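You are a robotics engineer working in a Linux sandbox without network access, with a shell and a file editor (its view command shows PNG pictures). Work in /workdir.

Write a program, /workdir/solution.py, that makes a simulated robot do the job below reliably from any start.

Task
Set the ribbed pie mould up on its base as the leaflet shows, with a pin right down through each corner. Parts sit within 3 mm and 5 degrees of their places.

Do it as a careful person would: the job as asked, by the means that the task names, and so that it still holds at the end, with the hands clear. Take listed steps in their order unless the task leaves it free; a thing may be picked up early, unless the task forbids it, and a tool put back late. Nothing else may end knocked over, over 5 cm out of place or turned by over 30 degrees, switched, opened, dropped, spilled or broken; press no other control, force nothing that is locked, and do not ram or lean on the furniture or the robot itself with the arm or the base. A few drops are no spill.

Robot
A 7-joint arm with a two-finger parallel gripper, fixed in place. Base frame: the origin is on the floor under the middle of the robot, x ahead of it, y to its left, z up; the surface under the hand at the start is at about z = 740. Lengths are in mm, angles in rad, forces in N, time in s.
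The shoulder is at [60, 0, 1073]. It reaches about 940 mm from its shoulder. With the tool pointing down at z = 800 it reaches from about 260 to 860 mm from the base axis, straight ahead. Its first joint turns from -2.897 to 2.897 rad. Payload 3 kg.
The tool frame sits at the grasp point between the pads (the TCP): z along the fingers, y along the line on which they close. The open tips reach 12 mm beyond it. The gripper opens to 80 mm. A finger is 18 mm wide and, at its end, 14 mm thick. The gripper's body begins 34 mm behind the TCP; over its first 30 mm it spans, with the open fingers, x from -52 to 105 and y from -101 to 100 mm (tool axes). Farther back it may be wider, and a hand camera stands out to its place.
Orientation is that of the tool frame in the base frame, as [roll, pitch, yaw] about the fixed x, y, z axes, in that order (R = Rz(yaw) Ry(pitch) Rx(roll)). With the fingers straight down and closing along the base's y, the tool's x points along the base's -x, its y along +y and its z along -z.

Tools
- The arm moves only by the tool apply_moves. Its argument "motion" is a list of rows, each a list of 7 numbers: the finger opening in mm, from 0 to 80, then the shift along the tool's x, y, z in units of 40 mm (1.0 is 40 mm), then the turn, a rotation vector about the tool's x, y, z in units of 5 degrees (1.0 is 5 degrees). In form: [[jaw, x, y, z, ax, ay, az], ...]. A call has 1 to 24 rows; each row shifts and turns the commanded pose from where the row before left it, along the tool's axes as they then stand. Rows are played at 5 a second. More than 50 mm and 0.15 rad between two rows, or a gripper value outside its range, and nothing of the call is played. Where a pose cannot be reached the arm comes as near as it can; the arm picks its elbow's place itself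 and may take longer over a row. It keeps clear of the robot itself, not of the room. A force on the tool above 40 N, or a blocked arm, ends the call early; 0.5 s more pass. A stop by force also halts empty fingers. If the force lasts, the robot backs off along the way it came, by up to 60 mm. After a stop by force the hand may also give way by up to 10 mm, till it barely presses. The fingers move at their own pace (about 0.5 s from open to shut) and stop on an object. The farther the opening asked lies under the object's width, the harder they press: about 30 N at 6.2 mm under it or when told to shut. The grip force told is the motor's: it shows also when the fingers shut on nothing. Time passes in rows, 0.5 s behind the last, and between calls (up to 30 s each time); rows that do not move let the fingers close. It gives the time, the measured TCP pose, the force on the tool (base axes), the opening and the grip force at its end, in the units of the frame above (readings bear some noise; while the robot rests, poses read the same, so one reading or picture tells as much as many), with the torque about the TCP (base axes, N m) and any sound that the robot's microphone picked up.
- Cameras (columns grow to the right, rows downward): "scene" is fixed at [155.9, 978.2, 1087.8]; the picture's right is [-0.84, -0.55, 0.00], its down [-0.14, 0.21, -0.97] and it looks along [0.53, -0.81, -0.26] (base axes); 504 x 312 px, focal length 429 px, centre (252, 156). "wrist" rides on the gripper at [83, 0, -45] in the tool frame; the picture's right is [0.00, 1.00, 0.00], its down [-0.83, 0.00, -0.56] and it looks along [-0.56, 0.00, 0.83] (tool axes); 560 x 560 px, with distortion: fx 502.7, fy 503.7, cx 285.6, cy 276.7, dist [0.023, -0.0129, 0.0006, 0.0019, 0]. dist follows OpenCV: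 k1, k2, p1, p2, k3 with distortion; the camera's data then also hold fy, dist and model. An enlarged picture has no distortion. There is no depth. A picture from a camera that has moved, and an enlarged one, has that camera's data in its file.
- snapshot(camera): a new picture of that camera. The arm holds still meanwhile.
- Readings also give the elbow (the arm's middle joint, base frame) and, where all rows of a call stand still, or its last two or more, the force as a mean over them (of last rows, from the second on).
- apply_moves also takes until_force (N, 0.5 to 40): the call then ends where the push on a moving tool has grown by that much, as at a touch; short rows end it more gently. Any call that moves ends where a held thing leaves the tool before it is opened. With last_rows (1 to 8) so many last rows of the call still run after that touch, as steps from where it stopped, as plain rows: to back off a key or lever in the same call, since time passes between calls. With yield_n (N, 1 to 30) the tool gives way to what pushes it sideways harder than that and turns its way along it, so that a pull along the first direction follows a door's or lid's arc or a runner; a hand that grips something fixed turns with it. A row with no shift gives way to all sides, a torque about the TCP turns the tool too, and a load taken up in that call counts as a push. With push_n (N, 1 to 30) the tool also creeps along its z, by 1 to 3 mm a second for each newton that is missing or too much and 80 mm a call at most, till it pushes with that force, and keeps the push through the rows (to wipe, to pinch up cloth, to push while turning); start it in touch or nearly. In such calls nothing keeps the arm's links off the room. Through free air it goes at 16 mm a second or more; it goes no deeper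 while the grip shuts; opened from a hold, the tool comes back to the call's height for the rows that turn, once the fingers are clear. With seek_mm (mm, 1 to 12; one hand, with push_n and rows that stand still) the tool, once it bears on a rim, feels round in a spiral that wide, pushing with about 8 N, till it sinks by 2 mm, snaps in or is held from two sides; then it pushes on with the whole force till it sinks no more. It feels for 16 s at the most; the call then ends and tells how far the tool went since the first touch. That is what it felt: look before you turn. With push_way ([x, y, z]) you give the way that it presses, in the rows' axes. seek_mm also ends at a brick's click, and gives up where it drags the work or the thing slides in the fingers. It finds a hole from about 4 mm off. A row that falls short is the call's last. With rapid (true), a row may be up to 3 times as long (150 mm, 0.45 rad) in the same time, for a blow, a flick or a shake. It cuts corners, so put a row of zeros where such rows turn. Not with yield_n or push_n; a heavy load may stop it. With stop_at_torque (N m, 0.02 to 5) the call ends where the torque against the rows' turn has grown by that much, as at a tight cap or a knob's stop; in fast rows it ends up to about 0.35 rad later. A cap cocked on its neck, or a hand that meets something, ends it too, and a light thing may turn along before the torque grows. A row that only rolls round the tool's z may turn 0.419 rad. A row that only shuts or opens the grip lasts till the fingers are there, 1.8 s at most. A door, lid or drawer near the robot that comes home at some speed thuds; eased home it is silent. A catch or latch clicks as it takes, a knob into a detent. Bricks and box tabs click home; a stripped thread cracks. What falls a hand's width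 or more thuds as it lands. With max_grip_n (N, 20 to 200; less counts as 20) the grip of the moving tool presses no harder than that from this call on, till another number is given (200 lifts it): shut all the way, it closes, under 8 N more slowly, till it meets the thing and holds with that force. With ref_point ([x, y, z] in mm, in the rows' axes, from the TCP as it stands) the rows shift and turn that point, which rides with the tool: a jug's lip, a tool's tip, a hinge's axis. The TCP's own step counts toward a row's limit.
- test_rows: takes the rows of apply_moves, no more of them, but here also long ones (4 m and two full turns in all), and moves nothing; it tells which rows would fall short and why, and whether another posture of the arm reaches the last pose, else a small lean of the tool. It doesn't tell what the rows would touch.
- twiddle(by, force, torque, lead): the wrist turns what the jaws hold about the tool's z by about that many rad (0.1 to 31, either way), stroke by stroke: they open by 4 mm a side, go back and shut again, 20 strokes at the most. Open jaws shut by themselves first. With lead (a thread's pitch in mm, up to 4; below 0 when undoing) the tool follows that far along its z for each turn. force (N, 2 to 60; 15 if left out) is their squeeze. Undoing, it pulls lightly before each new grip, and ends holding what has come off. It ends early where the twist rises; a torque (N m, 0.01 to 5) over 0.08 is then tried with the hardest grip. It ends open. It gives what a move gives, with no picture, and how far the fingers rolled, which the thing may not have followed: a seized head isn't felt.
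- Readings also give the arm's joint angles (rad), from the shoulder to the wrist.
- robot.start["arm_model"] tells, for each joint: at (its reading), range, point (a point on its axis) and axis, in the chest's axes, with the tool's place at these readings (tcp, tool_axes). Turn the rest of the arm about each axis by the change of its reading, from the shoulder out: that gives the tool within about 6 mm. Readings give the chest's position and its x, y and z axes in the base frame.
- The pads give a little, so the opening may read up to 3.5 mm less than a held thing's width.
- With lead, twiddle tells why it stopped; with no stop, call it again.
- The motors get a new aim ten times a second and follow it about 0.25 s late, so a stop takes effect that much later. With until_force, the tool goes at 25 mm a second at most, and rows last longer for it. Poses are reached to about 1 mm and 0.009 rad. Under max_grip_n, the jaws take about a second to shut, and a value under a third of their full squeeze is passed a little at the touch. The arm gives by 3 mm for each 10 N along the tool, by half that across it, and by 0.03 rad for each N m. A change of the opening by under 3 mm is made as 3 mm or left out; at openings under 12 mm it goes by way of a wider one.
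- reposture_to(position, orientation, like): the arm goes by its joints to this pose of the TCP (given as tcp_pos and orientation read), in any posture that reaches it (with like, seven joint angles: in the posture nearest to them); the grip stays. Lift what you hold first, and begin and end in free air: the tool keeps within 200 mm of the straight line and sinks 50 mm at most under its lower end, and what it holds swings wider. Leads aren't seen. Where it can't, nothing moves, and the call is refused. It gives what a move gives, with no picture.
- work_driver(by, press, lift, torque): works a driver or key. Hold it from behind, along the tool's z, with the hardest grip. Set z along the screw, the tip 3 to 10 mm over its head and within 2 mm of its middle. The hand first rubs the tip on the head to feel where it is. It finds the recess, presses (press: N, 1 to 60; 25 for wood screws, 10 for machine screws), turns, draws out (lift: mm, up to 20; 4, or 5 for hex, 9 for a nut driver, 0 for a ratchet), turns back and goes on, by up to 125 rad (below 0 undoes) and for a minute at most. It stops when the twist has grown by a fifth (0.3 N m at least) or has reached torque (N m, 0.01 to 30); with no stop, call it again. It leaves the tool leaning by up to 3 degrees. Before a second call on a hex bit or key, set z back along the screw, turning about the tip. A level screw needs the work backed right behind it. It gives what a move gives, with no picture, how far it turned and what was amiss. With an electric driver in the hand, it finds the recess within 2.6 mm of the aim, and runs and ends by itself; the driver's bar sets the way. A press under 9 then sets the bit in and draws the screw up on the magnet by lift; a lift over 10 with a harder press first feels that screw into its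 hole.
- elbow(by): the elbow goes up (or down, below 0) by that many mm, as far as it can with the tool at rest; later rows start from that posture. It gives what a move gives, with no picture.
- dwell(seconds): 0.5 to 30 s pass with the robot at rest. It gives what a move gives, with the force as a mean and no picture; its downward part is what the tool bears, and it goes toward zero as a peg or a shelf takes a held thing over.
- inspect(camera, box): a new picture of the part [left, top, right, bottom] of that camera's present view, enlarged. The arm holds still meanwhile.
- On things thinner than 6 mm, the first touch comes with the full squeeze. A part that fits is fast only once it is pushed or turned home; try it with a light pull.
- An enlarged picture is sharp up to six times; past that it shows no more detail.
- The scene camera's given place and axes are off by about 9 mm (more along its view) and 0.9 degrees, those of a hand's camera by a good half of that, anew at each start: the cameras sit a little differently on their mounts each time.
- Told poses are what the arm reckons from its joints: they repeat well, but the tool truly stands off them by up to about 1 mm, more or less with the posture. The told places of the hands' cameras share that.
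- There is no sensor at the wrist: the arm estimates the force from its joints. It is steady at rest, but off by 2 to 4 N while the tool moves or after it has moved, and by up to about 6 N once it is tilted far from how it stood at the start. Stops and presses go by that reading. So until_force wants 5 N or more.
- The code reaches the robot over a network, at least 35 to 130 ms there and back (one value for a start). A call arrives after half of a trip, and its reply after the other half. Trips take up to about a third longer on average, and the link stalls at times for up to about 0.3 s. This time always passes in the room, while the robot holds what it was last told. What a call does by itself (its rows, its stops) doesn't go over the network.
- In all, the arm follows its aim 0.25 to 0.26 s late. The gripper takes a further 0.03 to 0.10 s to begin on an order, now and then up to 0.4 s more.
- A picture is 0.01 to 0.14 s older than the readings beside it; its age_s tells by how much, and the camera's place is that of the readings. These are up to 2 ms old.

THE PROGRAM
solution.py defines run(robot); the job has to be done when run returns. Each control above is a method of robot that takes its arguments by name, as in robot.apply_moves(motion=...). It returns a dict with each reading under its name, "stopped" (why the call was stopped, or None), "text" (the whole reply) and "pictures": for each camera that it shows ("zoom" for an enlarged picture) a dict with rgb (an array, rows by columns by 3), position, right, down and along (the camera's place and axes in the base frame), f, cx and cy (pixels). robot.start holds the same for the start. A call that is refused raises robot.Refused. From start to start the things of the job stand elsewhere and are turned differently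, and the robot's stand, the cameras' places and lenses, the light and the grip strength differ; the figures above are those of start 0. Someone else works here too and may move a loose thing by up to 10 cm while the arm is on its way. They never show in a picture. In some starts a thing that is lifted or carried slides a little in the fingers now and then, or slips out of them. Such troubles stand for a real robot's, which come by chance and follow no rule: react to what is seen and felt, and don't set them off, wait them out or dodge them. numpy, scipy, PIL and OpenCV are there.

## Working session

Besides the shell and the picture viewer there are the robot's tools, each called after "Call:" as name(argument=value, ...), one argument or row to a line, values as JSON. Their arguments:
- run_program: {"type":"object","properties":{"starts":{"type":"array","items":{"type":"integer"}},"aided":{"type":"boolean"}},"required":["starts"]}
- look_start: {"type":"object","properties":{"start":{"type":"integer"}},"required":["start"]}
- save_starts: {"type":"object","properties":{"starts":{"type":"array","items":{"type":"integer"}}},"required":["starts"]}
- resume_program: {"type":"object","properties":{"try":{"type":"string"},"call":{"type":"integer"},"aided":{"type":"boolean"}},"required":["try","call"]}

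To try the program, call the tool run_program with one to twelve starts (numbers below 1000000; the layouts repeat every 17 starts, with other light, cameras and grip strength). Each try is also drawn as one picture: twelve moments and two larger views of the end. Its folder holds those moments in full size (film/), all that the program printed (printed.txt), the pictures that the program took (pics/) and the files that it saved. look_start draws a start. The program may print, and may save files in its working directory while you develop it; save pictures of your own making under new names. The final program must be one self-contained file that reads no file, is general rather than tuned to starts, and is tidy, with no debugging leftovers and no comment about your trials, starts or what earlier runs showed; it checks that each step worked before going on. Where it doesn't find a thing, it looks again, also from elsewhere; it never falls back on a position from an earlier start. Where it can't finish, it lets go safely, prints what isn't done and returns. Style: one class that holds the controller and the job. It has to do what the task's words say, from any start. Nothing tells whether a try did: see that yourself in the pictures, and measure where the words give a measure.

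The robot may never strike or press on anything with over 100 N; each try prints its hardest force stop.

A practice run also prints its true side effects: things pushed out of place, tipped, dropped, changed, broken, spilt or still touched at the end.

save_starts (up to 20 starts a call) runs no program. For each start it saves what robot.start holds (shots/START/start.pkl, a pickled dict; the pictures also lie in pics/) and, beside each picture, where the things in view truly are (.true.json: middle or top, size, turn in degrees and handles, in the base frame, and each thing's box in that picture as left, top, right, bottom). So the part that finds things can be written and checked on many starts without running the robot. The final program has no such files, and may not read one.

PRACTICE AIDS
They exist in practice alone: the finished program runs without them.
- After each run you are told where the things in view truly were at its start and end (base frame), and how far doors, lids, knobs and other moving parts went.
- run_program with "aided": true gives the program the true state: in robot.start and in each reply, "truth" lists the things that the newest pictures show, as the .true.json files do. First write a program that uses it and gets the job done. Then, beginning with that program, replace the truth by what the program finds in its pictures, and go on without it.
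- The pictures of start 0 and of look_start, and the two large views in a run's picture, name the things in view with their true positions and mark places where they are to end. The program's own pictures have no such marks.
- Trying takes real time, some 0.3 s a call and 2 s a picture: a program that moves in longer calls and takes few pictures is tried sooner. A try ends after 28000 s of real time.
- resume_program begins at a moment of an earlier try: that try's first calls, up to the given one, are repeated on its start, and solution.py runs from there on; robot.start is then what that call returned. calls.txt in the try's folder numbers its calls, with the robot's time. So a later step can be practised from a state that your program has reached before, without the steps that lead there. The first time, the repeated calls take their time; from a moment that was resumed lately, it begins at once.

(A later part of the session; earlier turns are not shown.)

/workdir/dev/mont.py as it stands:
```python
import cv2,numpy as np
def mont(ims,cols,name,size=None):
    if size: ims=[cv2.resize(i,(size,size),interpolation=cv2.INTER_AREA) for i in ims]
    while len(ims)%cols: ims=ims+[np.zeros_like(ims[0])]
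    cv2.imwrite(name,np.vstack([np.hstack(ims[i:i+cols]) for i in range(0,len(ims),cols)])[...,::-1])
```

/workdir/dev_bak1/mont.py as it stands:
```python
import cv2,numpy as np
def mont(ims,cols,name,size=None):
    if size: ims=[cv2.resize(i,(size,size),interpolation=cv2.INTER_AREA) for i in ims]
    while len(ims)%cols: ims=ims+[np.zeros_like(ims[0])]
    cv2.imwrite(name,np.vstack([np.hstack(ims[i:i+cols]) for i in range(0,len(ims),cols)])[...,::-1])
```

```bash
cd /workdir && cat dev/p5_job.py | tail -n +421; cat dev/p9_dev.py
```

```text
        return best

    def remeasure(self, part):
        """Measures a loose part from close by, and makes sure that it is still there."""
        view = self.look()
        if lies(part.pose):
            found = fit_lying([view], part, (4, 2, 1, 0.5), self.things(but=part))
            there, part.pose = found.support > 0.3, found.pose
        elif part.kind is not PIN:
            found = best_fit([view], wall_outline(part.kind), part.pose, [pose(2.5 * level(k * np.pi / 4)) for k in range(8)],
                             (2, 2, 1.5, 0, 0, 0.02), (1.5, 0.8, 0.5, 0.4), others=self.things(but=part))
            there, part.pose = found.support > 0.3, found.pose
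        elif self.off_base(part.pose[:3, 3]) > 0:
            there = self.track_holder(view)
        else:
            on_base = inv(self.base) @ part.pose
            there, part.pose = self.track_base(view), self.base @ on_base
        if not there:
            self.forget(part)
            raise RuntimeError(f"the {part.kind.name} is not where it was")

    def take(self, plan):
        """Grips a part as planned and lifts it."""
        part, grip, flat = plan.part, plan.grip, lies(plan.part.pose)
        self.jaw = plan.opening
        self.reach(shifted(part.pose @ grip.hand, 90 * EZ))
        self.remeasure(part)
        free = not self.glide(shifted(part.pose @ grip.hand, 30 * EZ), 12, until_force=10)
        if free:
            self.remeasure(part)
            if flat:
                free = self.touch_down(shifted(part.pose @ grip.hand, -EZ))
            else:
                free = not self.glide(part.pose @ grip.hand, 12, until_force=10)
        if not free:
            self.forget(part)
            raise RuntimeError(f"the fingers met something on their way to the {part.kind.name}")
        if not flat:
            self.remeasure(part)
            self.settle(part.pose @ grip.hand, np.zeros((1, 3)), 0.6, 0)
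        slack = inv(part.pose @ grip.hand) @ self.tool
        self.jaws(0.0)
        self.forget(part)
        if abs(self.opening - plan.width + 0.5) > 2:
            raise RuntimeError(f"the fingers did not close on the {part.kind.name}")
        taken = shifted(grip.held, -slack[:3, 3] * (1, 0, 1))
        self.held = Record(kind=part.kind, pose=taken, taken=taken, width=plan.width, tries=0)
        up = EZ if flat else (self.tool @ self.held.pose)[:3, 2]
        self.glide(shifted(self.tool, 35 * up), 10)
        self.glide(shifted(self.tool, (70 if part.kind is PIN else 50) * up))

    def pick(self, kind):
        """Looks at the standing parts of this kind once more, and takes the handiest."""
        if not self.at_hand(kind):
            raise RuntimeError(f"no {kind.name} was found that can be taken")
        if kind is PIN:
            self.count_pins()
        else:
            plan = self.plan_grip(self.at_hand(kind), self.open_slots(kind))
            part = plan.part if plan else self.at_hand(kind)[0]
            view = self.look_down_at(part.pose[:3, 3] + 40 * EZ)
            self.forget(part)
            self.note_holder([view])
            self.note_walls([view])
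        parts = [part for part in self.at_hand(kind) if self.off_base(part.pose[:3, 3]) < 30] or self.at_hand(kind)
        plan = parts and self.plan_grip(parts, self.open_slots(kind))
        if not plan:
            raise RuntimeError(f"the {kind.name} is {'out of reach' if parts else 'not where it was'}")
        self.take(plan)

    # ------------------------------------------------------------ putting it in

    def measure_held(self):
        """Measures how the part sits in the hand, where it may have slid down or swung; gives the picture."""
        view, held = self.look(), self.held
        if held.kind is PIN:
            # A slide looks much like a lean, so the pin is always measured from how it was taken.
            found = best_fit([view], pin_outline, view.tool @ held.taken, [pose((0, 0, -by)) for by in range(4, 20, 2)],
                             (0.5, 0.7, 0.7, 0.02, 0.02, 0), (2.5, 1.8, 1.2, 0.6), orange)
        else:
            changes = [inv(held.pose) @ pose(turn=(0, swing * DEG, 0)) @ held.pose @ pose((0, 0, -by))
                       for swing in range(-15, 16, 3) for by in range(0, 22, 3)]
            found = best_fit([view], wall_outline(held.kind), view.tool @ held.pose, changes + [pose(EY), pose(-EY)],
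                             (1.5, 0.7, 1.5, 0.01, 0.02, 0.006), (1.5, 0.7, 0.4, 0.25), enough=0.55)
        if found.support > 0.4:
            held.pose = inv(view.tool) @ found.pose
        return view

    def easiest(self, places):
        strain, place = easiest(places, self.held.pose, self.held.width + RELEASE_MARGIN, self.obstacles())
        if strain == np.inf:
            raise RuntimeError(f"there is no room to put the {self.held.kind.name} down")
        return place

    def holding_at(self, place, above, aside=0.0):
        """The tool pose that has the held part above this place on the base, and aside of it, outward."""
        outward = unit(place[:3, 3] * (1, 1, 0))
        return self.base @ shifted(place, above * EZ + aside * outward) @ inv(self.held.pose)

    def hover(self, above, aside=0.0):
        """Brings the held part over a slot; gives the slot and the part's place on the base."""
        for _ in range(3):
            place = self.easiest(self.open_slots(self.held.kind))
            self.reach(self.holding_at(place.on_base, above, aside))
            if self.track_base(self.measure_held()):
                return place.slot, place.on_base
            self.refind_base()
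        raise RuntimeError("the base can't be made out")

    def height_over(self, place):
        return (inv(self.base) @ self.tool @ self.held.pose)[2, 3] - place[2, 3]

    def release(self):
        width, self.held = self.held.width, None
        self.jaws(min(80.0, width + RELEASE_MARGIN))
        self.rise(30, 10)
        self.rise(50)

    def put_wall(self):
        """Stands the held wall in the groove.  A side comes in from outside, between the tubes of the ends."""
        kind = self.held.kind
        aside = 14.0 if kind is SIDE else 0.0
        slot, place = self.hover(80, aside)
        place = shifted(place, 0.25 * unit(place[:3, 3] * (1, 1, 0)))
        if kind is SIDE:
            tubes = np.concatenate([apply(end.pose, [(-END.span, 0, 20), (END.span, 0, 20)]) for end in self.slots[:2]])
            place[0, 3] = tubes[tubes[:, 1] * place[1, 3] > 0, 0].mean()
        clear = BASE_TOP - GROOVE_FLOOR + 3
        for _ in range(3):
            if self.glide(self.holding_at(place, clear + 4, aside), 12, until_force=10):
                self.rise(8, 4)
                self.measure_held()
                continue
            self.track_base(self.measure_held())
            self.settle(self.holding_at(place, clear, aside), apply(self.held.pose, [(-kind.span, 0, 0), (kind.span, 0, 0)]))
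            if not aside or not self.glide(self.holding_at(place, clear), 2, until_force=8):
                self.rise(-self.height_over(place) - 5, 1, until_force=6)
                if 3 <= self.height_over(place) < clear:
                    self.play([self.tool] * 3, push_n=8, seek_mm=2)
            if self.height_over(place) < 3:
                slot.pose = place
                self.rise(1.0)
                return self.release()
            self.rise(clear + 1 - self.height_over(place), 4)
        self.glide(self.holding_at(place, self.height_over(place), aside), 4)
        raise RuntimeError(f"the {kind.name} did not go into the groove")

    def put_pin(self):
        """Pushes the held pin down through a corner."""
        slot, place = self.hover(WALL_TOP + 40)
        for _ in range(3):
            self.glide(self.holding_at(place, WALL_TOP + 13), 12, until_force=10)
            view = self.measure_held()
            self.track_base(view)
            corner = self.base @ pose((*place[:2, 3], GROOVE_FLOOR + WALL_TOP))
            mouth = fit([view], mouth_outline, corner, (1.5, 1.5, 0.3, 0, 0, 0), (2.5, 1.2, 0.6, 0.3), others=self.load())
            if mouth.support > 0.35:
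                place[:2, 3] = apply(inv(self.base), mouth.pose[:3, 3])[:2]
            self.settle(self.holding_at(place, WALL_TOP + 5), apply(self.held.pose, [(0, 0, -PIN_LENGTH)]), 0.4)
            if not self.rise(7 - self.height_over(place), 3, until_force=10):
                self.rise(-self.height_over(place) - 7, 1, until_force=7)
            height = self.height_over(place)
            if height < 8:
                slot.pose = place
                self.rise(1.0)
                return self.release()
            if height > WALL_TOP - 15:
                # Where the point met the top of the corner tells how far down the pin really reaches.
                self.held.taken = self.held.pose @ pose((0, 0, WALL_TOP - 2.5 - height))
            self.rise(max(WALL_TOP + 8 - height, 10), 8)
        raise RuntimeError("the pin did not go down through the corner")

    def put_in(self):
        self.held.tries += 1
        if self.held.kind is PIN:
            self.put_pin()
        else:
            self.put_wall()
        self.check()

    # ------------------------------------------------------------ putting things right

    def set_aside(self):
        """Puts the held part down where it can wait."""
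        kind, flat = self.held.kind, lies(self.tool @ self.held.pose)
        place = self.easiest(self.ramps(kind) if flat else self.free_spots(kind))
        for aside in (0, 2, -2):
            self.reach(shifted(place.pose @ inv(self.held.pose), (45 if kind is PIN and not flat else 85) * EZ))
            view = self.look() if flat else self.measure_held()
            if kind is PIN and not flat:
                change = inv(self.holder.pose) @ place.pose
                self.track_holder(view)
                place.pose = self.holder.pose @ change
            if down := self.touch_down(place.pose @ pose((aside, 0, 0)) @ inv(self.held.pose)):
                break
        self.release()
        self.last_seen = place.pose[:3, 3]
        if down:
            (self.fallen if flat else self.loose).append(Record(kind=kind, pose=place.pose))

    def take_out(self, near):
        """Takes one of the parts that came last out of the mould again, the nearest to this point."""
        kind = self.fitted()[-1].kind
        slot = min((slot for slot in self.fitted() if slot.kind is kind),
                   key=lambda slot: length(apply(self.base, slot.place[:3, 3]) - near))
        part, slot.pose = Record(kind=kind, pose=self.base @ slot.pose), None
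        self.loose.append(part)
        plan = self.plan_grip([part], self.free_spots(kind))
        if not plan:
            raise RuntimeError(f"the {kind.name} can't be taken out")
        self.take(plan)
        self.set_aside()

    def ramps(self, kind, but=None):
        """Places where a part can lie with its foot toward an edge of the base, to be swung up about that edge."""
        points, places = cloud(self.things(but)), []
        for side, along, run in product(range(4), (0, 25, -25), (8,) if kind is PIN else (28, 60)):
            angle = yaw_of(self.base) + side * np.pi / 2
            out = level(angle)
            edge = self.base[:3, 3] + BASE_HALF[side % 2] * out + along * np.cross(EZ, out)
            at_edge, start = (lying(kind, edge + (kind.foot + by) * out + kind.rest * EZ, angle + np.pi / 2) for by in (0, run))
            place = Record(pose=start, out=out, run=run, cost=abs(along) / 50 + self.far_out(edge + (run + 85) * out))
            if kind is not PIN:
                place.upright = upright(edge + FOOT_HALF * out, angle + np.pi / 2)
                way = [(WALL_TOP + run + 8, 0), (WALL_TOP, 0), (45, 40), (7, 56)]
                pushes = [[on_tips(edge + (r + FINGER_HALF) * out + z * EZ, heading, 0) for r, z in way]
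                          for heading in (angle, angle + np.pi)]
                cost, place.push = min(((sum(strain(T, 0, points) for T in poses), poses[0]) for poses in pushes),
                                       key=lambda option: option[0])
                place.cost += cost + min(strain(place.upright @ grip.hand, kind.thickness + GRASP_MARGIN, points)
                                         for grip in grips(kind) if grip.cost < 1)
            if place.cost < np.inf and min(gap(T, kind.boxes, points) for T in (at_edge, start)) > 8:
                places.append(place)
        return places

    def swing_up(self, place, across, up):
        """Pushes a lying part against the base's edge and swings it upright: the tool goes so far across and up."""
        if not self.glide(shifted(self.tool, -(place.run + 20) * place.out), 2, until_force=8):
            raise RuntimeError("the base's edge was not met")
        start, lift = self.tool, 0.4 * up
        self.play([start] * 4 + straight(start, shifted(start, lift * EZ), 1.6), push_n=8,
                  push_way=(-place.out @ start[:3, :3]).tolist())
        lean, heading = lean_and_heading(start)
        top = start[:3, 3] - across * place.out + up * EZ
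        first, rest = np.arcsin(lift / up), (self.tool[:3, 3] - top) @ place.out
        poses = [shifted(pose(turn=lean * np.cos(angle) / np.cos(first)) @ hand((0, 0, 0), heading),
                         top + rest * np.cos(angle) / np.cos(first) * place.out - up * (1 - np.sin(angle)) * EZ)
                 for angle in np.linspace(first, np.pi / 2, 21)[1:]]
        if self.play(poses, until_force=20):
            raise RuntimeError("the part jammed on its way up")

    def stand_up(self, plan):
        """Takes a fallen part to the base's edge and stands it up there.  A pin then goes straight to its corner."""
        kind = plan.part.kind
        self.take(plan)
        place = self.easiest(self.ramps(kind))
        self.reach(shifted(place.pose @ inv(self.held.pose), 85 * EZ))
        self.touch_down(place.pose @ inv(self.held.pose))
        self.last_seen = place.pose[:3, 3]
        if kind is PIN:
            ring = self.held.pose[:3, 3]
            turned = inv(hand((0, 0, 0), lean_and_heading(self.tool)[1])) @ upright((0, 0, 0), yaw_of(place.pose))
            self.swing_up(place, PIN_LENGTH - SHAFT_R, PIN_LENGTH)
            self.held.pose = shifted(turned, ring)
            self.glide(shifted(self.tool, 20 * (place.out + EZ)), 10)
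            self.rise(85)
            view = self.look()
            found = best_fit([view], pin_outline, view.tool @ self.held.pose,
                             [pose(turn=(0, tilt * DEG, 0)) for tilt in both_ways((5, 10, 15))],
                             (1, 1.5, 1.5, 0.1, 0.1, 0.02), (4, 2, 1.2, 0.6), orange)
            self.held.pose = self.held.taken = inv(view.tool) @ found.pose
        else:
            self.release()
            self.jaws(0.0)
            self.reach(shifted(place.push, 60 * EZ))
            if not self.touch_down(place.push):
                raise RuntimeError(f"the fingers did not get behind the {kind.name}")
            self.swing_up(place, WALL_TOP - FOOT_HALF - 1, 56)
            self.glide(shifted(self.tool, 8 * place.out), 4)
            self.rise(60)
            self.loose.append(Record(kind=kind, pose=place.upright))

    def plan_drag(self, part):
        """A pose with the fingertips on a fallen part, and a way to draw it to where it has more room; or None."""
        points, spot = self.obstacles(but=part), middle_of(part) + 2 * EZ
        tall = cloud(self.things(but=part))

        def room(by):
            return min(140, length((points - spot - by)[:, :2]).min())

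        least = min(gap(part.pose, part.kind.boxes, tall) - 1, 5)
        ways = [far * level(turn * DEG) for turn in range(0, 360, 30) for far in (50, 100)]
        ways = [by for by in ways if room(by) > room(0) + 20 and all(
            gap(shifted(part.pose, s * by), part.kind.boxes, points if self.off_base(spot) > 15 else tall) > least
            for s in (0.25, 0.5, 0.75, 1))]
        poses = [on_tips(spot, turn * DEG, pitch) for turn in range(0, 360, 30) for pitch in FLAT_PITCHES]
        poses = [(strain(T, 0, tall) + strain(shifted(T, 60 * EZ), 0, tall), T) for T in poses]
        options = [(cost + strain(shifted(T, by), 0, tall) + self.far_out(spot + by) - room(by) / 10, T, by)
                   for cost, T in poses if cost < np.inf for by in ways]
        cost, T, by = min(options, key=lambda option: option[0], default=(np.inf, None, None))
        return Record(part=part, hand=T, by=by) if cost < np.inf else None

    def drag(self, plan):
        self.jaws(0.0)
        self.reach(shifted(plan.hand, 90 * EZ))
        self.forget(plan.part)
        if self.touch_down(plan.hand):
            self.play([self.tool] * 3 + straight(self.tool, shifted(self.tool, plan.by), 5), push_n=6,
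                      push_way=(-self.tool[2, :3]).tolist())
            self.last_seen = self.last_seen + plan.by
        self.rise(90)

    def rescue(self, part):
        """Does what can be done about a fallen part; tells whether there was something."""
        if part.kind is PIN and (self.empty(END) or self.empty(SIDE)) and self.off_base(middle_of(part)) > 30:
            return False
        plan = self.plan_grip([part], self.ramps(part.kind, but=part))
        if plan:
            self.stand_up(plan)
        elif plan := self.plan_drag(part):
            self.drag(plan)
        elif self.fitted() and self.off_base(middle_of(part)) < 60:
            self.take_out(middle_of(part))
        else:
            return False
        return True

    def regroup(self):
        """After a setback: lifts the hand clear and looks the mould over."""
        if self.tool[2, 3] < self.table + 150:
            if not self.held:
                self.jaws(min(80.0, self.opening + RELEASE_MARGIN))
            self.rise(self.table + 150 - self.tool[2, 3], 12)
        if self.base is not None:
            view = self.check()
            if PIN in self.unseen():
                seats = [self.seated(slot, view) for slot in self.empty(PIN)]
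                self.loose += [Record(kind=PIN, pose=self.base @ seat) for seat in seats if seat is not None]

    # ------------------------------------------------------------ the whole

    def advance(self):
        """Takes the next step toward the finished mould."""
        if self.base is None:
            self.calibrate()
        kind = next(kind for kind in ORDER if self.empty(kind))
        blocked = any(slot.kind.rank > kind.rank for slot in self.fitted())
        if self.held:
            if self.held.kind is kind and self.held.tries < 2 and not blocked and not lies(self.tool @ self.held.pose):
                return self.put_in()
            return self.set_aside()
        if self.unseen() and (self.last_seen is not None or not self.at_hand(kind)):
            self.seek()
        if blocked:
            self.take_out(apply(self.base, self.empty(kind)[0].place[:3, 3]))
        elif not any(self.rescue(part) for part in self.fallen):
            self.pick(kind)

    def run(self):
        setbacks, troubled = 0, False
        for _ in range(MOST_STEPS):
            try:
                if troubled:
                    troubled = False
                    self.regroup()
                if setbacks >= MOST_SETBACKS and self.held:
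                    self.set_aside()
                if setbacks >= MOST_SETBACKS or len(self.fitted()) == len(self.slots):
                    break
                self.advance()
            except (RuntimeError, self.robot.Refused) as trouble:
                print(f"Setback: {trouble}.")
                setbacks, troubled = setbacks + 1, True
        left = [f"{len(self.empty(kind))} {kind.name}(s)" for kind in ORDER if self.empty(kind)]
        print(f"Not done: {', '.join(left)} not in place." if left else "The mould is set up.")


def run(robot):
    MouldJob(robot).run()


# ---- development trace
import os, pickle, time, traceback, sys
_fit = fit
_state = Record(job=None, n=0, seen={}, drop=None, drops=0, lifts=0)
DROPS = @DROPS@
def _r(x, k=2): return np.round(np.asarray(x, float), k).tolist()
def _say(*a):
    with open('trace.txt', 'a') as f: print(*a, file=f)
def _log(f, who, views, outline, guess):
    D = inv(guess) @ f.pose; v = views[0]
    _say(f'   fit {who} v{getattr(v, "n", "?")} {outline.__qualname__.split(".")[0]} sup {f.support:.2f} n {len(f.hits)} d', _r(D[:3, 3]), _r(turn_of(D) / DEG), 'eff', _r(f.effort, 1))
    if hasattr(v, 'n'):
        if not hasattr(v, 'drawn'): v.drawn = v.rgb.astype(np.uint8).copy()
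        for p, h in zip(project(v, apply(f.pose, f.points)), f.hits):
            if np.abs(p).max() < 2000: cv2.circle(v.drawn, tuple(np.int32(p * 16)), 14, (0, 255, 0) if h > 0.4 else (255, 0, 255), -1, cv2.LINE_AA, 4)
        cv2.imwrite(f'fit_{v.n:03d}.jpg', v.drawn[..., ::-1])
def fit(views, outline, guess, *a, **k):
    f = _fit(views, outline, guess, *a, **k); who = sys._getframe(1).f_code.co_name
    if who not in ('walls_in', 'fit_mount', 'holder_in', '<listcomp>', 'best_fit', 'lying_in'): _log(f, who, views, outline, guess)
    return f
_best_fit = best_fit
def best_fit(views, outline, guess, *a, **k):
    f = _best_fit(views, outline, guess, *a, **k); _log(f, sys._getframe(1).f_code.co_name, views, outline, guess); return f
class _Proxy:
    def __init__(s, robot): s.r = robot; s.start = robot.start; s.Refused = robot.Refused; s.calls = 0
    def __getattr__(s, name):
        def call(**k):
            if name == 'apply_moves' and _state.drop is not None and _state.job.held:
                rows = k['motion']
                if _state.drop < len(rows):
                    i = _state.drop; _state.drop = None; _say('  ** DEV DROP at row', i)
                    k = dict(motion=rows[:i + 1] + [[min(80, _state.job.held.width + 14)] + [0] * 6] * 4 + [[0] * 7] * 5)
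                else: _state.drop -= len(rows)
            d = getattr(s.r, name)(**k); s.calls += 1
            if name == 'apply_moves':
                fr = sys._getframe(1); names = []
                while fr and len(names) < 6:
                    if fr.f_code.co_name not in ('play', 'call', 'wrapped'): names.append(fr.f_code.co_name)
                    fr = fr.f_back
                _say(f'  #{s.calls} t{d["time_s"]} {"<".join(names[:2])} rows {len(k["motion"])}', d['tcp_pos'], 'F', d['ft_force'], 'op', d['opening'], 'q', _r(d['joint angles'], 1), ('STOP ' + str(d['stopped'])[:60]) if d['stopped'] else '',
                     ' | '.join(l for l in d['text'].splitlines() if any(w in l.lower() for w in ('sound', 'heard', 'short', 'thud', 'click'))))
            elif d.get('truth'):
                _state.truth = d['truth']
                for x in d['truth']:
                    old = _state.seen.setdefault(x['name'], [])
                    if all(length(np.array(x['centre']) - o) > 4 for o in old):
                        old.append(np.array(x['centre']))
                        if x['centre'][2] < 800 and (s.calls > 45 or len(old) > {'brass ring pin': 4, 'mould end': 2, 'mould side': 2}.get(x['name'], 1)): _say('  TRUTH', x['name'], x['centre'], x['yaw'], x['tilt'])
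            return d
        return call
def _parts(parts): return [(t.kind.name, _r(middle_of(t), 0)) for t in parts]
def _wrap(name):
    orig = getattr(MouldJob, name)
    def wrapped(self, *a, **k):
        _state.job = self; t0 = time.process_time()
        _say(f'> {name}', *[getattr(x, 'name', getattr(getattr(x, 'kind', None), 'name', '')) for x in a])
        if name == 'take':
            _state.lifts += 1; _state.drop = None
            rng = np.random.default_rng(int(abs(self.base[0, 3]) * 1000) + _state.lifts)
            if DROPS and _state.drops < DROPS[1] and rng.random() < DROPS[0] and a[0].part.kind.name in DROPS[2]:
                _state.drop = int(rng.integers(1, 22)); _state.drops += 1
        try: r = orig(self, *a, **k)
        except RuntimeError as e: _say(f'! {name}: {e}'); raise
        if name == 'calibrate': _say('  mount', _r(self.mount[:3, 3]), _r(turn_of(self.mount) / DEG), 'base', _r(self.base[:3, 3]), _r(yaw_of(self.base) / DEG))
        if name in ('survey', 'seek', 'regroup', 'stand_up'): _say('  loose', _parts(self.loose), 'fallen', _parts(self.fallen), 'leaflet', self.leaflet is not None)
        if name == 'plan_grip':
            T = r and r.part.pose @ r.grip.hand
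            _say('  grip', r and (_r(T[:3, 3], 0), _r(r.grip.hand[:3, 3]), 'lean', _r(lean_and_heading(T)[0] / DEG, 0), 'reach', _r(spare_reach(T)), 'op', r.opening), 'cpu', _r(time.process_time() - t0, 1))
        if name in ('ramps', 'free_spots'): _say('  n', len(r), 'cpu', _r(time.process_time() - t0, 1))
        if name == 'plan_drag': _say('  drag', r and (_r(r.hand[:3, 3], 0), _r(r.by, 0)), 'cpu', _r(time.process_time() - t0, 1))
        if name == 'hover': _state.drop = None
        if name == 'check':
            for s in self.fitted(): _say('  seat', _r((s.pose - s.place)[:3, 3]), _r(wrap(yaw_of(s.pose) - yaw_of(s.place), np.pi) / DEG), 'tilt', _r(s.pose[:2, 2] / DEG))
        return r
    setattr(MouldJob, name, wrapped)
for _n in ('calibrate survey seek plan_grip pick take hover put_wall put_pin check release refind_base stand_up swing_up plan_drag drag '
           'take_out set_aside regroup note_fallen ramps free_spots count_pins').split(): _wrap(_n)
_look, _settle, _height = MouldJob.look, MouldJob.settle, MouldJob.height_over
def look(self):
    v = _look(self); _state.n += 1; v.n = _state.n
    with open('views.pkl', 'ab') as f:
        pickle.dump(dict(n=v.n, call=self.robot.calls, told=v.told, pose=v.pose, tool=v.tool, opening=v.opening, f=v.f, c=v.c, dist=v.dist, png=cv2.imencode('.png', v.rgb.astype(np.uint8))[1],
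                         base=self.base, held=self.held and (self.held.kind.name, self.held.pose), slots=[s.pose for s in self.slots], truth=getattr(_state, 'truth', None),
                         things=[(t.kind.name, t.pose) for t in self.around()]), f)
    _say(f'  look v{v.n} #{self.robot.calls}')
    if self.held:
        k = self.held.kind; c = apply(v.tool @ self.held.pose, (0, 0, -33 if k is PIN else 30.9))
        near = [x for x in getattr(_state, 'truth', None) or [] if k.name in x['name'] and length(x['centre'] - c) < 40]
        for x in near: _say('   inhand truth-est', _r((x['centre'] - c) @ (v.tool @ self.held.pose)[:3, :3], 1), 'tilt', x['tilt'], 'yaw', _r(wrap(x['yaw'] - yaw_of(v.tool @ self.held.pose) / DEG, 180), 1))
    return v
def settle(self, goal, points, *a):
    _settle(self, goal, points, *a); _say('   settled', _r(apply(self.tool, points) - apply(goal, points)))
def height_over(self, place):
    h = _height(self, place); _say('   height', _r(h), 'xy', _r((inv(self.base) @ self.tool @ self.held.pose - place)[:2, 3])); return h
MouldJob.look, MouldJob.settle, MouldJob.height_over = look, settle, height_over
def run(robot):
    t0 = time.process_time()
    try: MouldJob(_Proxy(robot)).run()
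    except Exception as e: _say(traceback.format_exc()); print('EXC', repr(e))
    tr = getattr(_state, 'truth', None) or []
    b = [x for x in tr if x['name'] == 'mould base']
    if b:
        B = upright(np.array(b[0]['centre']) - (0, 0, 4), b[0]['yaw'] * DEG); out = []
        for name, want, yaw in (('mould end', (90, 0, 34), 90), ('mould side', (0, 36, 34), 0), ('brass ring pin', (90, 36, 47), 0)):
            for x in tr:
                if x['name'] == name: out.append((length(np.abs(apply(inv(B), x['centre'])) - want), abs(wrap(x['yaw'] - b[0]['yaw'] - yaw, 180)), x['tilt']))
        good = sum(e < 2.5 and a < 4 and t < 4 for e, a, t in out)
        msg = f'SCORE {good}/8 worst {_r(np.max(out, 0), 1) if out else None}'; _say(msg); print(msg)
    _say('cpu', round(time.process_time() - t0)); print('dev drops', _state.drops)
```

```bash
cd /workdir && cat dev/lib.py dev/mf.py dev/sub.py dev/x4.py; grep -n "measure_held\|inhand" runs/025_start1/trace.txt | head -80
```

```text
import sys,time,pickle,glob,re;sys.path.insert(0,'/workdir/dev')
for _f in ('p1_geom','p2_fit','p3_find','p4_plan'): exec(open(f'/workdir/dev/{_f}.py').read())
from mont import mont
from mf import views as _views
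KINDS={k.name:k for k in (END,SIDE,PIN,HOLDER,LEAFLET)}
def load(run,ns=None):
    V={}
    for n,d in _views(run).items():
        if ns is None or n in ns:
            v=Record(**d); v.rgb=cv2.imdecode(d['png'],1).astype(np.float32); V[n]=v
    return V
def draw(v,outline,T,im=None,col=(255,0,255)):
    im=v.rgb.astype(np.uint8).copy() if im is None else im
    for p in project(v,apply(T,outline(apply(inv(T),v.pose[:3,3]))[:,0])):
        if np.abs(p).max()<2000: cv2.circle(im,tuple(np.int32(p*16)),12,col,-1,cv2.LINE_AA,4)
    return im
def rr(x,k=2): return np.round(np.asarray(x,float),k).tolist()
import sys;sys.path.insert(0,'/workdir/dev')
from mont import *
import pickle,os
def views(run):
    out={}
    with open(f'/workdir/runs/{run}/views.pkl','rb') as f:
        while True:
            try: d=pickle.load(f)
            except EOFError: return out
            out[d['n']]=d
if __name__=='__main__':
    ims=[]
    for a in sys.argv[2:]:
        run,ns=a.split(':'); V=None
        for n in ns.split(','):
            f=f'/workdir/runs/{run}/fit_{int(n):03d}.jpg'
            if os.path.exists(f): ims.append(cv2.imread(f)[...,::-1])
            else: V=V or views(run); ims.append(cv2.imdecode(V[int(n)]['png'],1))
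    mont(ims,int(sys.argv[1]),'/workdir/pics/a.png',560 if len(ims)<=3 else 480 if len(ims)<=6 else 400)
def sub(path, pairs):
    s = open('/workdir/dev/' + path).read()
    for a, b in pairs:
        assert s.count(a) == 1, (path, s.count(a), a)
        s = s.replace(a, b)
    open('/workdir/dev/' + path, 'w').write(s)

def run(robot):
    robot.start = dict(robot.start, pictures=robot.snapshot(camera="wrist")["pictures"]); J = MouldJob(robot); J.jaw = 0.0
    def say(tag):
        t = robot.snapshot(camera='scene')['truth']
        print(tag, np.round(J.tool[:3, 3], 1), [(x['name'][6:], x['centre'], x['tilt']) for x in t if length(np.array(x['centre'][:2]) - J.tool[:2, 3]) < 125])
    home = J.tool.copy()
    for off in OFFS:
        J.glide(home @ pose((*off, 0)), 3)
        if SLIDE is not None: J.glide(shifted(J.tool, SLIDE), 2, until_force=8)
        J.rise(-16, 1, until_force=6); z = J.tool[2, 3]
        r = robot.apply_moves(motion=[[0.0] + [0] * 6] * 3, push_n=8, seek_mm=SEEK); J.note(r)
        print(off, 'touch', round(z, 1), r['stopped'], '|', r['text'].splitlines()[0][:300], r['time_s']); say('  ')
        J.rise(home[2, 3] - J.tool[2, 3], 3)
103:   inhand truth-est [0.8, -0.2, -0.3] tilt 0 yaw -0.0
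104:   fit measure_held v22 wall_outline sup 0.81 n 165 d [-0.16, 0.27, 0.29] [0.22, 0.1, 0.19] eff 0.6
110:   inhand truth-est [1.3, 0.3, -0.4] tilt 0 yaw 0.3
111:   fit measure_held v23 wall_outline sup 0.77 n 165 d [0.02, 0.16, -0.15] [0.11, 0.08, 0.17] eff 0.3
161:   inhand truth-est [1.8, 0.2, -0.7] tilt 0 yaw -0.3
162:   fit measure_held v29 wall_outline sup 0.75 n 165 d [0.56, 0.29, 0.1] [0.22, 0.09, 0.21] eff 0.9
168:   inhand truth-est [1.4, 0.3, -0.8] tilt 0 yaw 0.0
169:   fit measure_held v30 wall_outline sup 0.76 n 164 d [-0.01, 0.15, -0.07] [0.08, 0.06, 0.14] eff 0.2
222:   inhand truth-est [0.4, 0.6, -0.1] tilt 0 yaw 0.2
223:   fit measure_held v36 wall_outline sup 0.74 n 168 d [0.94, 0.68, -0.13] [0.09, -0.19, 0.36] eff 2.5
229:   inhand truth-est [0.3, -0.2, 0.5] tilt 0 yaw 0.2
230:   fit measure_held v37 wall_outline sup 0.79 n 168 d [0.01, 0.17, 0.01] [0.03, -0.0, 0.09] eff 0.1
286:   inhand truth-est [0.8, -0.2, 1.9] tilt 0 yaw 0.1
287:   fit measure_held v43 wall_outline sup 0.81 n 168 d [0.7, 0.11, 0.93] [0.03, 0.03, 0.03] eff 0.6
293:   inhand truth-est [-0.4, 0.5, 0.0] tilt 0 yaw 0.1
294:   fit measure_held v44 wall_outline sup 0.74 n 167 d [0.06, 0.55, 0.11] [0.13, -0.06, 0.26] eff 1.2
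356:   inhand truth-est [0.8, 0.7, 0.7] tilt 0 yaw 0.5
357:   fit measure_held v50 pin_outline sup 0.58 n 81 d [0.02, 0.25, -0.01] [-0.13, -0.06, 0.0] eff 0.1
362:   inhand truth-est [0.6, 0.0, 0.4] tilt 0 yaw -0.5
363:   fit measure_held v51 pin_outline sup 0.69 n 81 d [0.45, -0.17, -7.49] [-0.2, -3.1, 0.0] eff 8.7
375:   inhand truth-est [-1.3, 0.0, 7.4] tilt 4 yaw -0.0
376:   fit measure_held v52 pin_outline sup 0.85 n 81 d [0.41, -0.09, -11.61] [-0.09, -2.74, -0.0] eff 6.7
389:   inhand truth-est [-2.8, 1.5, 15.1] tilt 6 yaw 0.2
390:   fit measure_held v53 pin_outline sup 0.74 n 81 d [0.13, -0.05, 0.05] [0.14, -0.66, 0.0] eff 0.4
406:   inhand truth-est [-2.3, 1.0, 3.5] tilt 14 yaw -0.5
426:   inhand truth-est [-2.9, 0.8, 3.7] tilt 7 yaw -0.1
427:   fit measure_held v55 pin_outline sup 0.63 n 81 d [-0.1, -0.23, -14.05] [-0.54, 0.63, -0.0] eff 0.7
432:   inhand truth-est [-3.3, 1.0, 17.1] tilt 6 yaw 0.2
433:   fit measure_held v56 pin_outline sup 0.79 n 81 d [0.1, 0.08, -15.92] [0.01, -0.62, -0.0] eff 0.4
522:   inhand truth-est [22.3, 0.5, -0.9] tilt 24 yaw -0.0
523:   fit measure_held v65 pin_outline sup 0.07 n 81 d [0.0, 0.23, 0.0] [0.33, -0.01, 0.0] eff 0.2
528:   inhand truth-est [22.4, -0.2, -1.1] tilt 24 yaw 0.4
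529:   fit measure_held v66 pin_outline sup 0.07 n 81 d [0.01, 0.26, 0.0] [0.34, -0.01, 0.0] eff 0.2
839:   inhand truth-est [1.2, 0.5, 1.8] tilt 0 yaw -0.2
840:   fit measure_held v121 pin_outline sup 0.60 n 81 d [0.16, 0.32, 0.15] [-0.05, -0.94, -0.0] eff 1.0
845:   inhand truth-est [-0.9, -0.1, 1.6] tilt 1 yaw 0.3
846:   fit measure_held v122 pin_outline sup 0.42 n 81 d [0.15, -0.28, 0.17] [0.16, -1.04, -0.0] eff 1.2
1022:   inhand truth-est [-7.0, -0.3, -0.2] tilt 14 yaw 0.1
1030:   inhand truth-est [0.1, 1.4, -0.3] tilt 0 yaw 0.3
1031:   fit measure_held v143 pin_outline sup 0.60 n 133 d [0.25, -0.04, 0.05] [-0.56, -0.08, 0.0] eff 0.5
1036:   inhand truth-est [-0.1, 1.9, 0.3] tilt 0 yaw 0.3
1037:   fit measure_held v144 pin_outline sup 0.69 n 133 d [0.26, -0.06, 0.07] [-0.39, -0.04, -0.0] eff 0.4
1102:   inhand truth-est [-0.0, 0.8, 1.2] tilt 0 yaw 0.4
1103:   fit measure_held v150 pin_outline sup 0.91 n 81 d [0.07, -0.33, 0.09] [0.15, -0.59, 0.0] eff 0.5
1108:   inhand truth-est [0.1, 0.4, 1.4] tilt 0 yaw 0.4
1109:   fit measure_held v151 pin_outline sup 0.95 n 81 d [0.07, -0.32, 0.08] [0.16, -0.61, -0.0] eff 0.6
1178:   inhand truth-est [0.8, -0.1, 1.4] tilt 1 yaw -0.1
1179:   fit measure_held v158 pin_outline sup 0.55 n 81 d [0.07, -0.2, 0.05] [0.15, -0.44, 0.0] eff 0.3
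1184:   inhand truth-est [0.5, 0.3, 1.3] tilt 1 yaw 0.4
1185:   fit measure_held v159 pin_outline sup 0.51 n 81 d [0.07, 0.28, 0.04] [-0.12, -0.32, 0.0] eff 0.3
```

```bash
cd /workdir && sed -n 350,440p runs/025_start1/trace.txt | cut -c1-220; python dev/mf.py 3 025_start1:50,51,52 020_start10:90,91,92
```

```text
  #157 t281.1 glide<take rows 4 [839.7, 35.7, 862.0] F [-0.1, -0.3, -0.6] op 4.5 q [-0.0, 1.0, 0.2, 1.0, -0.2, 1.1, -1.7]  
  #158 t282.3 glide<take rows 3 [839.5, 37.1, 930.7] F [-1.0, 0.1, -2.1] op 4.5 q [-0.0, 0.9, 0.2, 1.0, -0.2, 1.2, -1.7]  
> put_pin
> hover 
  #159 t285.6 travel<reach rows 13 [684.1, 384.0, 925.8] F [-0.5, 0.5, -0.7] op 4.5 q [0.5, 0.7, 0.0, 1.4, -0.0, 1.0, 0.1]  
  look v50 #160
   inhand truth-est [0.8, 0.7, 0.7] tilt 0 yaw 0.5
   fit measure_held v50 pin_outline sup 0.58 n 81 d [0.02, 0.25, -0.01] [-0.13, -0.06, 0.0] eff 0.1
   fit track_base v50 mould_outline sup 0.84 n 374 d [-0.16, -0.34, -0.27] [0.0, 0.0, -0.0] eff 0.2
   fit track_base v50 box_outline sup 0.98 n 21 d [-0.0, 0.12, 0.0] [0.0, 0.0, -0.1] eff 0.0
  #161 t287.6 glide<put_pin rows 3 [685.3, 383.1, 897.5] F [0.9, -0.6, 1.6] op 4.5 q [0.5, 0.8, 0.0, 1.4, -0.0, 1.0, 0.1]  
  look v51 #162
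   inhand truth-est [0.6, 0.0, 0.4] tilt 0 yaw -0.5
   fit measure_held v51 pin_outline sup 0.69 n 81 d [0.45, -0.17, -7.49] [-0.2, -3.1, 0.0] eff 8.7
   fit track_base v51 mould_outline sup 0.80 n 340 d [0.26, -0.11, -0.04] [0.0, 0.0, 0.05] eff 0.0
   fit track_base v51 box_outline sup 0.95 n 22 d [-0.12, 0.14, -0.01] [0.0, 0.0, -0.06] eff 0.0
   fit put_pin v51 mouth_outline sup 0.78 n 90 d [0.6, 0.24, 0.03] [0.0, 0.0, -0.0] eff 0.2
  #163 t289.1 settle<settle rows 3 [685.2, 384.6, 897.1] F [-0.5, 0.2, 0.9] op 4.5 q [0.5, 0.8, 0.0, 1.3, -0.0, 1.1, 0.1]  
   settled [[-0.26, 0.08, -0.28]]
   height 66.52 xy [-0.05, 0.33]
  #164 t291.2 glide<rise rows 20 [685.6, 385.5, 885.6] F [-0.9, -0.9, 1.9] op 4.5 q [0.5, 0.8, 0.0, 1.3, -0.0, 1.1, 0.1] STOP stopped in row 8: the force on the tool changed by as much a 
   height 55.02 xy [0.68, 0.98]
  #165 t292.2 glide<rise rows 2 [685.5, 384.6, 900.4] F [-0.8, -0.4, -0.9] op 4.5 q [0.5, 0.8, 0.0, 1.3, -0.0, 1.1, 0.1]  
  #166 t293.0 glide<put_pin rows 1 [685.4, 384.4, 905.5] F [-1.2, -0.6, -1.7] op 4.5 q [0.5, 0.8, 0.0, 1.3, -0.0, 1.1, 0.1]  
  look v52 #167
   inhand truth-est [-1.3, 0.0, 7.4] tilt 4 yaw -0.0
   fit measure_held v52 pin_outline sup 0.85 n 81 d [0.41, -0.09, -11.61] [-0.09, -2.74, -0.0] eff 6.7
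   fit track_base v52 mould_outline sup 0.80 n 356 d [-0.1, 0.03, -0.04] [0.0, 0.0, 0.09] eff 0.0
   fit track_base v52 box_outline sup 0.97 n 25 d [-0.01, 0.1, 0.0] [0.0, 0.0, -0.07] eff 0.0
   fit put_pin v52 mouth_outline sup 0.72 n 85 d [-0.07, -0.05, -0.0] [0.0, 0.0, -0.0] eff 0.0
  #168 t294.5 settle<settle rows 3 [685.7, 384.6, 904.5] F [-0.3, -0.6, 0.3] op 4.5 q [0.5, 0.8, 0.0, 1.2, -0.0, 1.2, 0.1]  
  #169 t295.7 settle<settle rows 3 [685.5, 384.9, 904.3] F [-0.8, 0.8, 1.0] op 4.5 q [0.5, 0.8, 0.0, 1.2, -0.0, 1.2, 0.1]  
   settled [[0.15, 0.05, -0.38]]
   height 66.42 xy [0.09, 0.25]
  #170 t298.3 glide<rise rows 20 [686.1, 385.4, 885.4] F [-0.8, 0.5, 1.9] op 4.5 q [0.5, 0.9, 0.0, 1.2, -0.0, 1.2, 0.1] STOP stopped in row 10: the force on the tool changed by as much  
   height 47.52 xy [0.85, 0.45]
  #171 t299.5 glide<rise rows 3 [685.6, 384.2, 907.5] F [-1.0, 0.8, -1.2] op 4.5 q [0.5, 0.8, 0.0, 1.2, -0.0, 1.2, 0.1]  
  #172 t300.3 glide<put_pin rows 1 [685.9, 384.9, 912.6] F [-1.8, -0.1, -1.2] op 4.5 q [0.5, 0.8, 0.0, 1.2, -0.0, 1.2, 0.1]  
  look v53 #173
   inhand truth-est [-2.8, 1.5, 15.1] tilt 6 yaw 0.2
   fit measure_held v53 pin_outline sup 0.74 n 81 d [0.13, -0.05, 0.05] [0.14, -0.66, 0.0] eff 0.4
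   fit track_base v53 mould_outline sup 0.82 n 382 d [-0.12, -0.31, 0.16] [0.0, 0.0, 0.07] eff 0.1
   fit track_base v53 box_outline sup 1.00 n 25 d [-0.12, 0.3, -0.0] [0.0, 0.0, -0.18] eff 0.1
   fit put_pin v53 mouth_outline sup 0.77 n 96 d [0.05, 0.04, 0.01] [0.0, 0.0, -0.0] eff 0.0
  #174 t301.8 settle<settle rows 3 [685.0, 384.9, 893.3] F [-0.9, -0.1, 0.4] op 4.5 q [0.5, 0.9, 0.0, 1.2, -0.0, 1.2, 0.1]  
  #175 t303.0 settle<settle rows 3 [685.4, 384.6, 892.8] F [-1.5, -0.7, -0.6] op 4.5 q [0.5, 0.9, 0.0, 1.2, -0.0, 1.2, 0.1]  
   settled [[-0.09, -0.06, -0.2]]
   height 66.6 xy [0.02, 0.15]
  #176 t304.8 glide<rise rows 20 [685.6, 384.5, 885.4] F [-1.4, -0.6, 0.9] op 4.5 q [0.5, 0.9, 0.0, 1.2, -0.0, 1.2, 0.1] STOP stopped in row 6: the force on the tool changed by as much a 
   height 59.2 xy [0.16, -0.03]
  #177 t305.8 glide<rise rows 2 [685.5, 384.3, 896.2] F [-0.5, -0.3, -1.9] op 4.5 q [0.5, 0.9, 0.0, 1.2, -0.0, 1.2, 0.1]  
! put_pin: the pin did not go down through the corner
> regroup
> check
  #178 t309.9 travel<look_from rows 17 [638.2, 280.9, 985.6] F [0.0, 1.9, -0.8] op 4.5 q [0.3, 0.4, 0.2, 1.8, -0.4, 1.0, -1.3]  
  look v54 #179
   inhand truth-est [-2.3, 1.0, 3.5] tilt 14 yaw -0.5
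   fit track_base v54 mould_outline sup 0.83 n 827 d [0.7, 0.17, 0.46] [0.0, 0.0, 0.12] eff 0.5
   fit track_base v54 box_outline sup 0.77 n 82 d [-0.08, 0.01, -0.1] [0.0, 0.0, 0.03] eff 0.0
   fit seated v54 wall_outline sup 0.84 n 43 d [0.0, 1.61, 0.01] [-0.04, 0.01, -0.25] eff 0.3
   fit seated v54 wall_outline sup 0.55 n 42 d [0.14, 0.35, -0.01] [-0.02, 0.02, 0.39] eff 0.4
   fit seated v54 wall_outline sup 0.64 n 356 d [-0.06, -0.22, 0.08] [0.01, 0.01, -0.52] eff 0.5
   fit seated v54 wall_outline sup 0.51 n 314 d [0.54, 0.1, 0.19] [0.0, 0.01, 0.06] eff 0.7
  seat [-1.61, 0.0, 0.01] -0.25 tilt [-0.03, 0.01]
  seat [-0.35, 0.14, -0.01] 0.39 tilt [-0.02, 0.02]
  seat [-0.06, -0.22, 0.08] -0.52 tilt [0.01, -0.01]
  seat [0.54, 0.1, 0.19] 0.06 tilt [0.01, -0.0]
   fit seated v54 ring_outline sup 0.09 n 62 d [0.21, -0.27, -0.14] [0.0, 0.0, 80.39] eff 0.1
   fit seated v54 ring_outline sup 0.00 n 62 d [0.0, -0.0, 0.0] [0.0, 0.0, 0.0] eff 0.0
   fit seated v54 ring_outline sup 0.01 n 62 d [0.0, -0.02, -0.01] [0.0, 0.0, 0.07] eff 0.0
   fit seated v54 ring_outline sup 0.00 n 62 d [0.0, 0.0, 0.0] [0.0, 0.0, 0.0] eff 0.0
  loose [('pin', [830.0, 80.0, 822.0]), ('pin', [820.0, 124.0, 822.0]), ('pin', [810.0, 168.0, 822.0])] fallen [] leaflet True
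> put_pin
> hover 
  #180 t314.5 travel<reach rows 16 [552.7, 243.8, 928.3] F [-1.3, -0.3, -0.4] op 4.5 q [0.4, 0.2, 0.1, 2.1, -0.0, 0.9, 0.0]  
  look v55 #181
   inhand truth-est [-2.9, 0.8, 3.7] tilt 7 yaw -0.1
   fit measure_held v55 pin_outline sup 0.63 n 81 d [-0.1, -0.23, -14.05] [-0.54, 0.63, -0.0] eff 0.7
   fit track_base v55 mould_outline sup 0.82 n 587 d [-0.3, -0.05, 0.24] [0.0, 0.0, -0.01] eff 0.1
   fit track_base v55 box_outline sup 1.00 n 74 d [0.28, -0.08, -0.16] [0.0, 0.0, -0.03] eff 0.2
  #182 t315.9 glide<put_pin rows 2 [552.3, 242.9, 916.1] F [-0.7, -0.8, 1.7] op 4.5 q [0.4, 0.3, 0.1, 2.1, -0.0, 0.8, 0.0]  
  look v56 #183
   inhand truth-est [-3.3, 1.0, 17.1] tilt 6 yaw 0.2
   fit measure_held v56 pin_outline sup 0.79 n 81 d [0.1, 0.08, -15.92] [0.01, -0.62, -0.0] eff 0.4
   fit track_base v56 mould_outline sup 0.83 n 504 d [-0.09, -0.16, 0.11] [0.0, 0.0, 0.06] eff 0.0
   fit track_base v56 box_outline sup 1.00 n 75 d [0.33, -0.11, -0.19] [0.0, 0.0, -0.07] eff 0.2
   fit put_pin v56 mouth_outline sup 0.77 n 87 d [-0.32, 0.56, 0.01] [0.0, 0.0, 0.0] eff 0.2
  #184 t317.4 settle<settle rows 3 [552.4, 243.2, 908.7] F [0.3, -0.9, 1.2] op 4.5 q [0.4, 0.3, 0.1, 2.1, -0.0, 0.9, 0.0]  
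  #185 t318.6 settle<settle rows 3 [552.1, 243.6, 908.7] F [-0.5, 0.2, 0.4] op 4.5 q [0.4, 0.3, 0.1, 2.1, -0.0, 0.9, 0.0]  
   settled [[-0.22, -0.07, -0.48]]
   height 66.32 xy [-0.24, 0.1]
```

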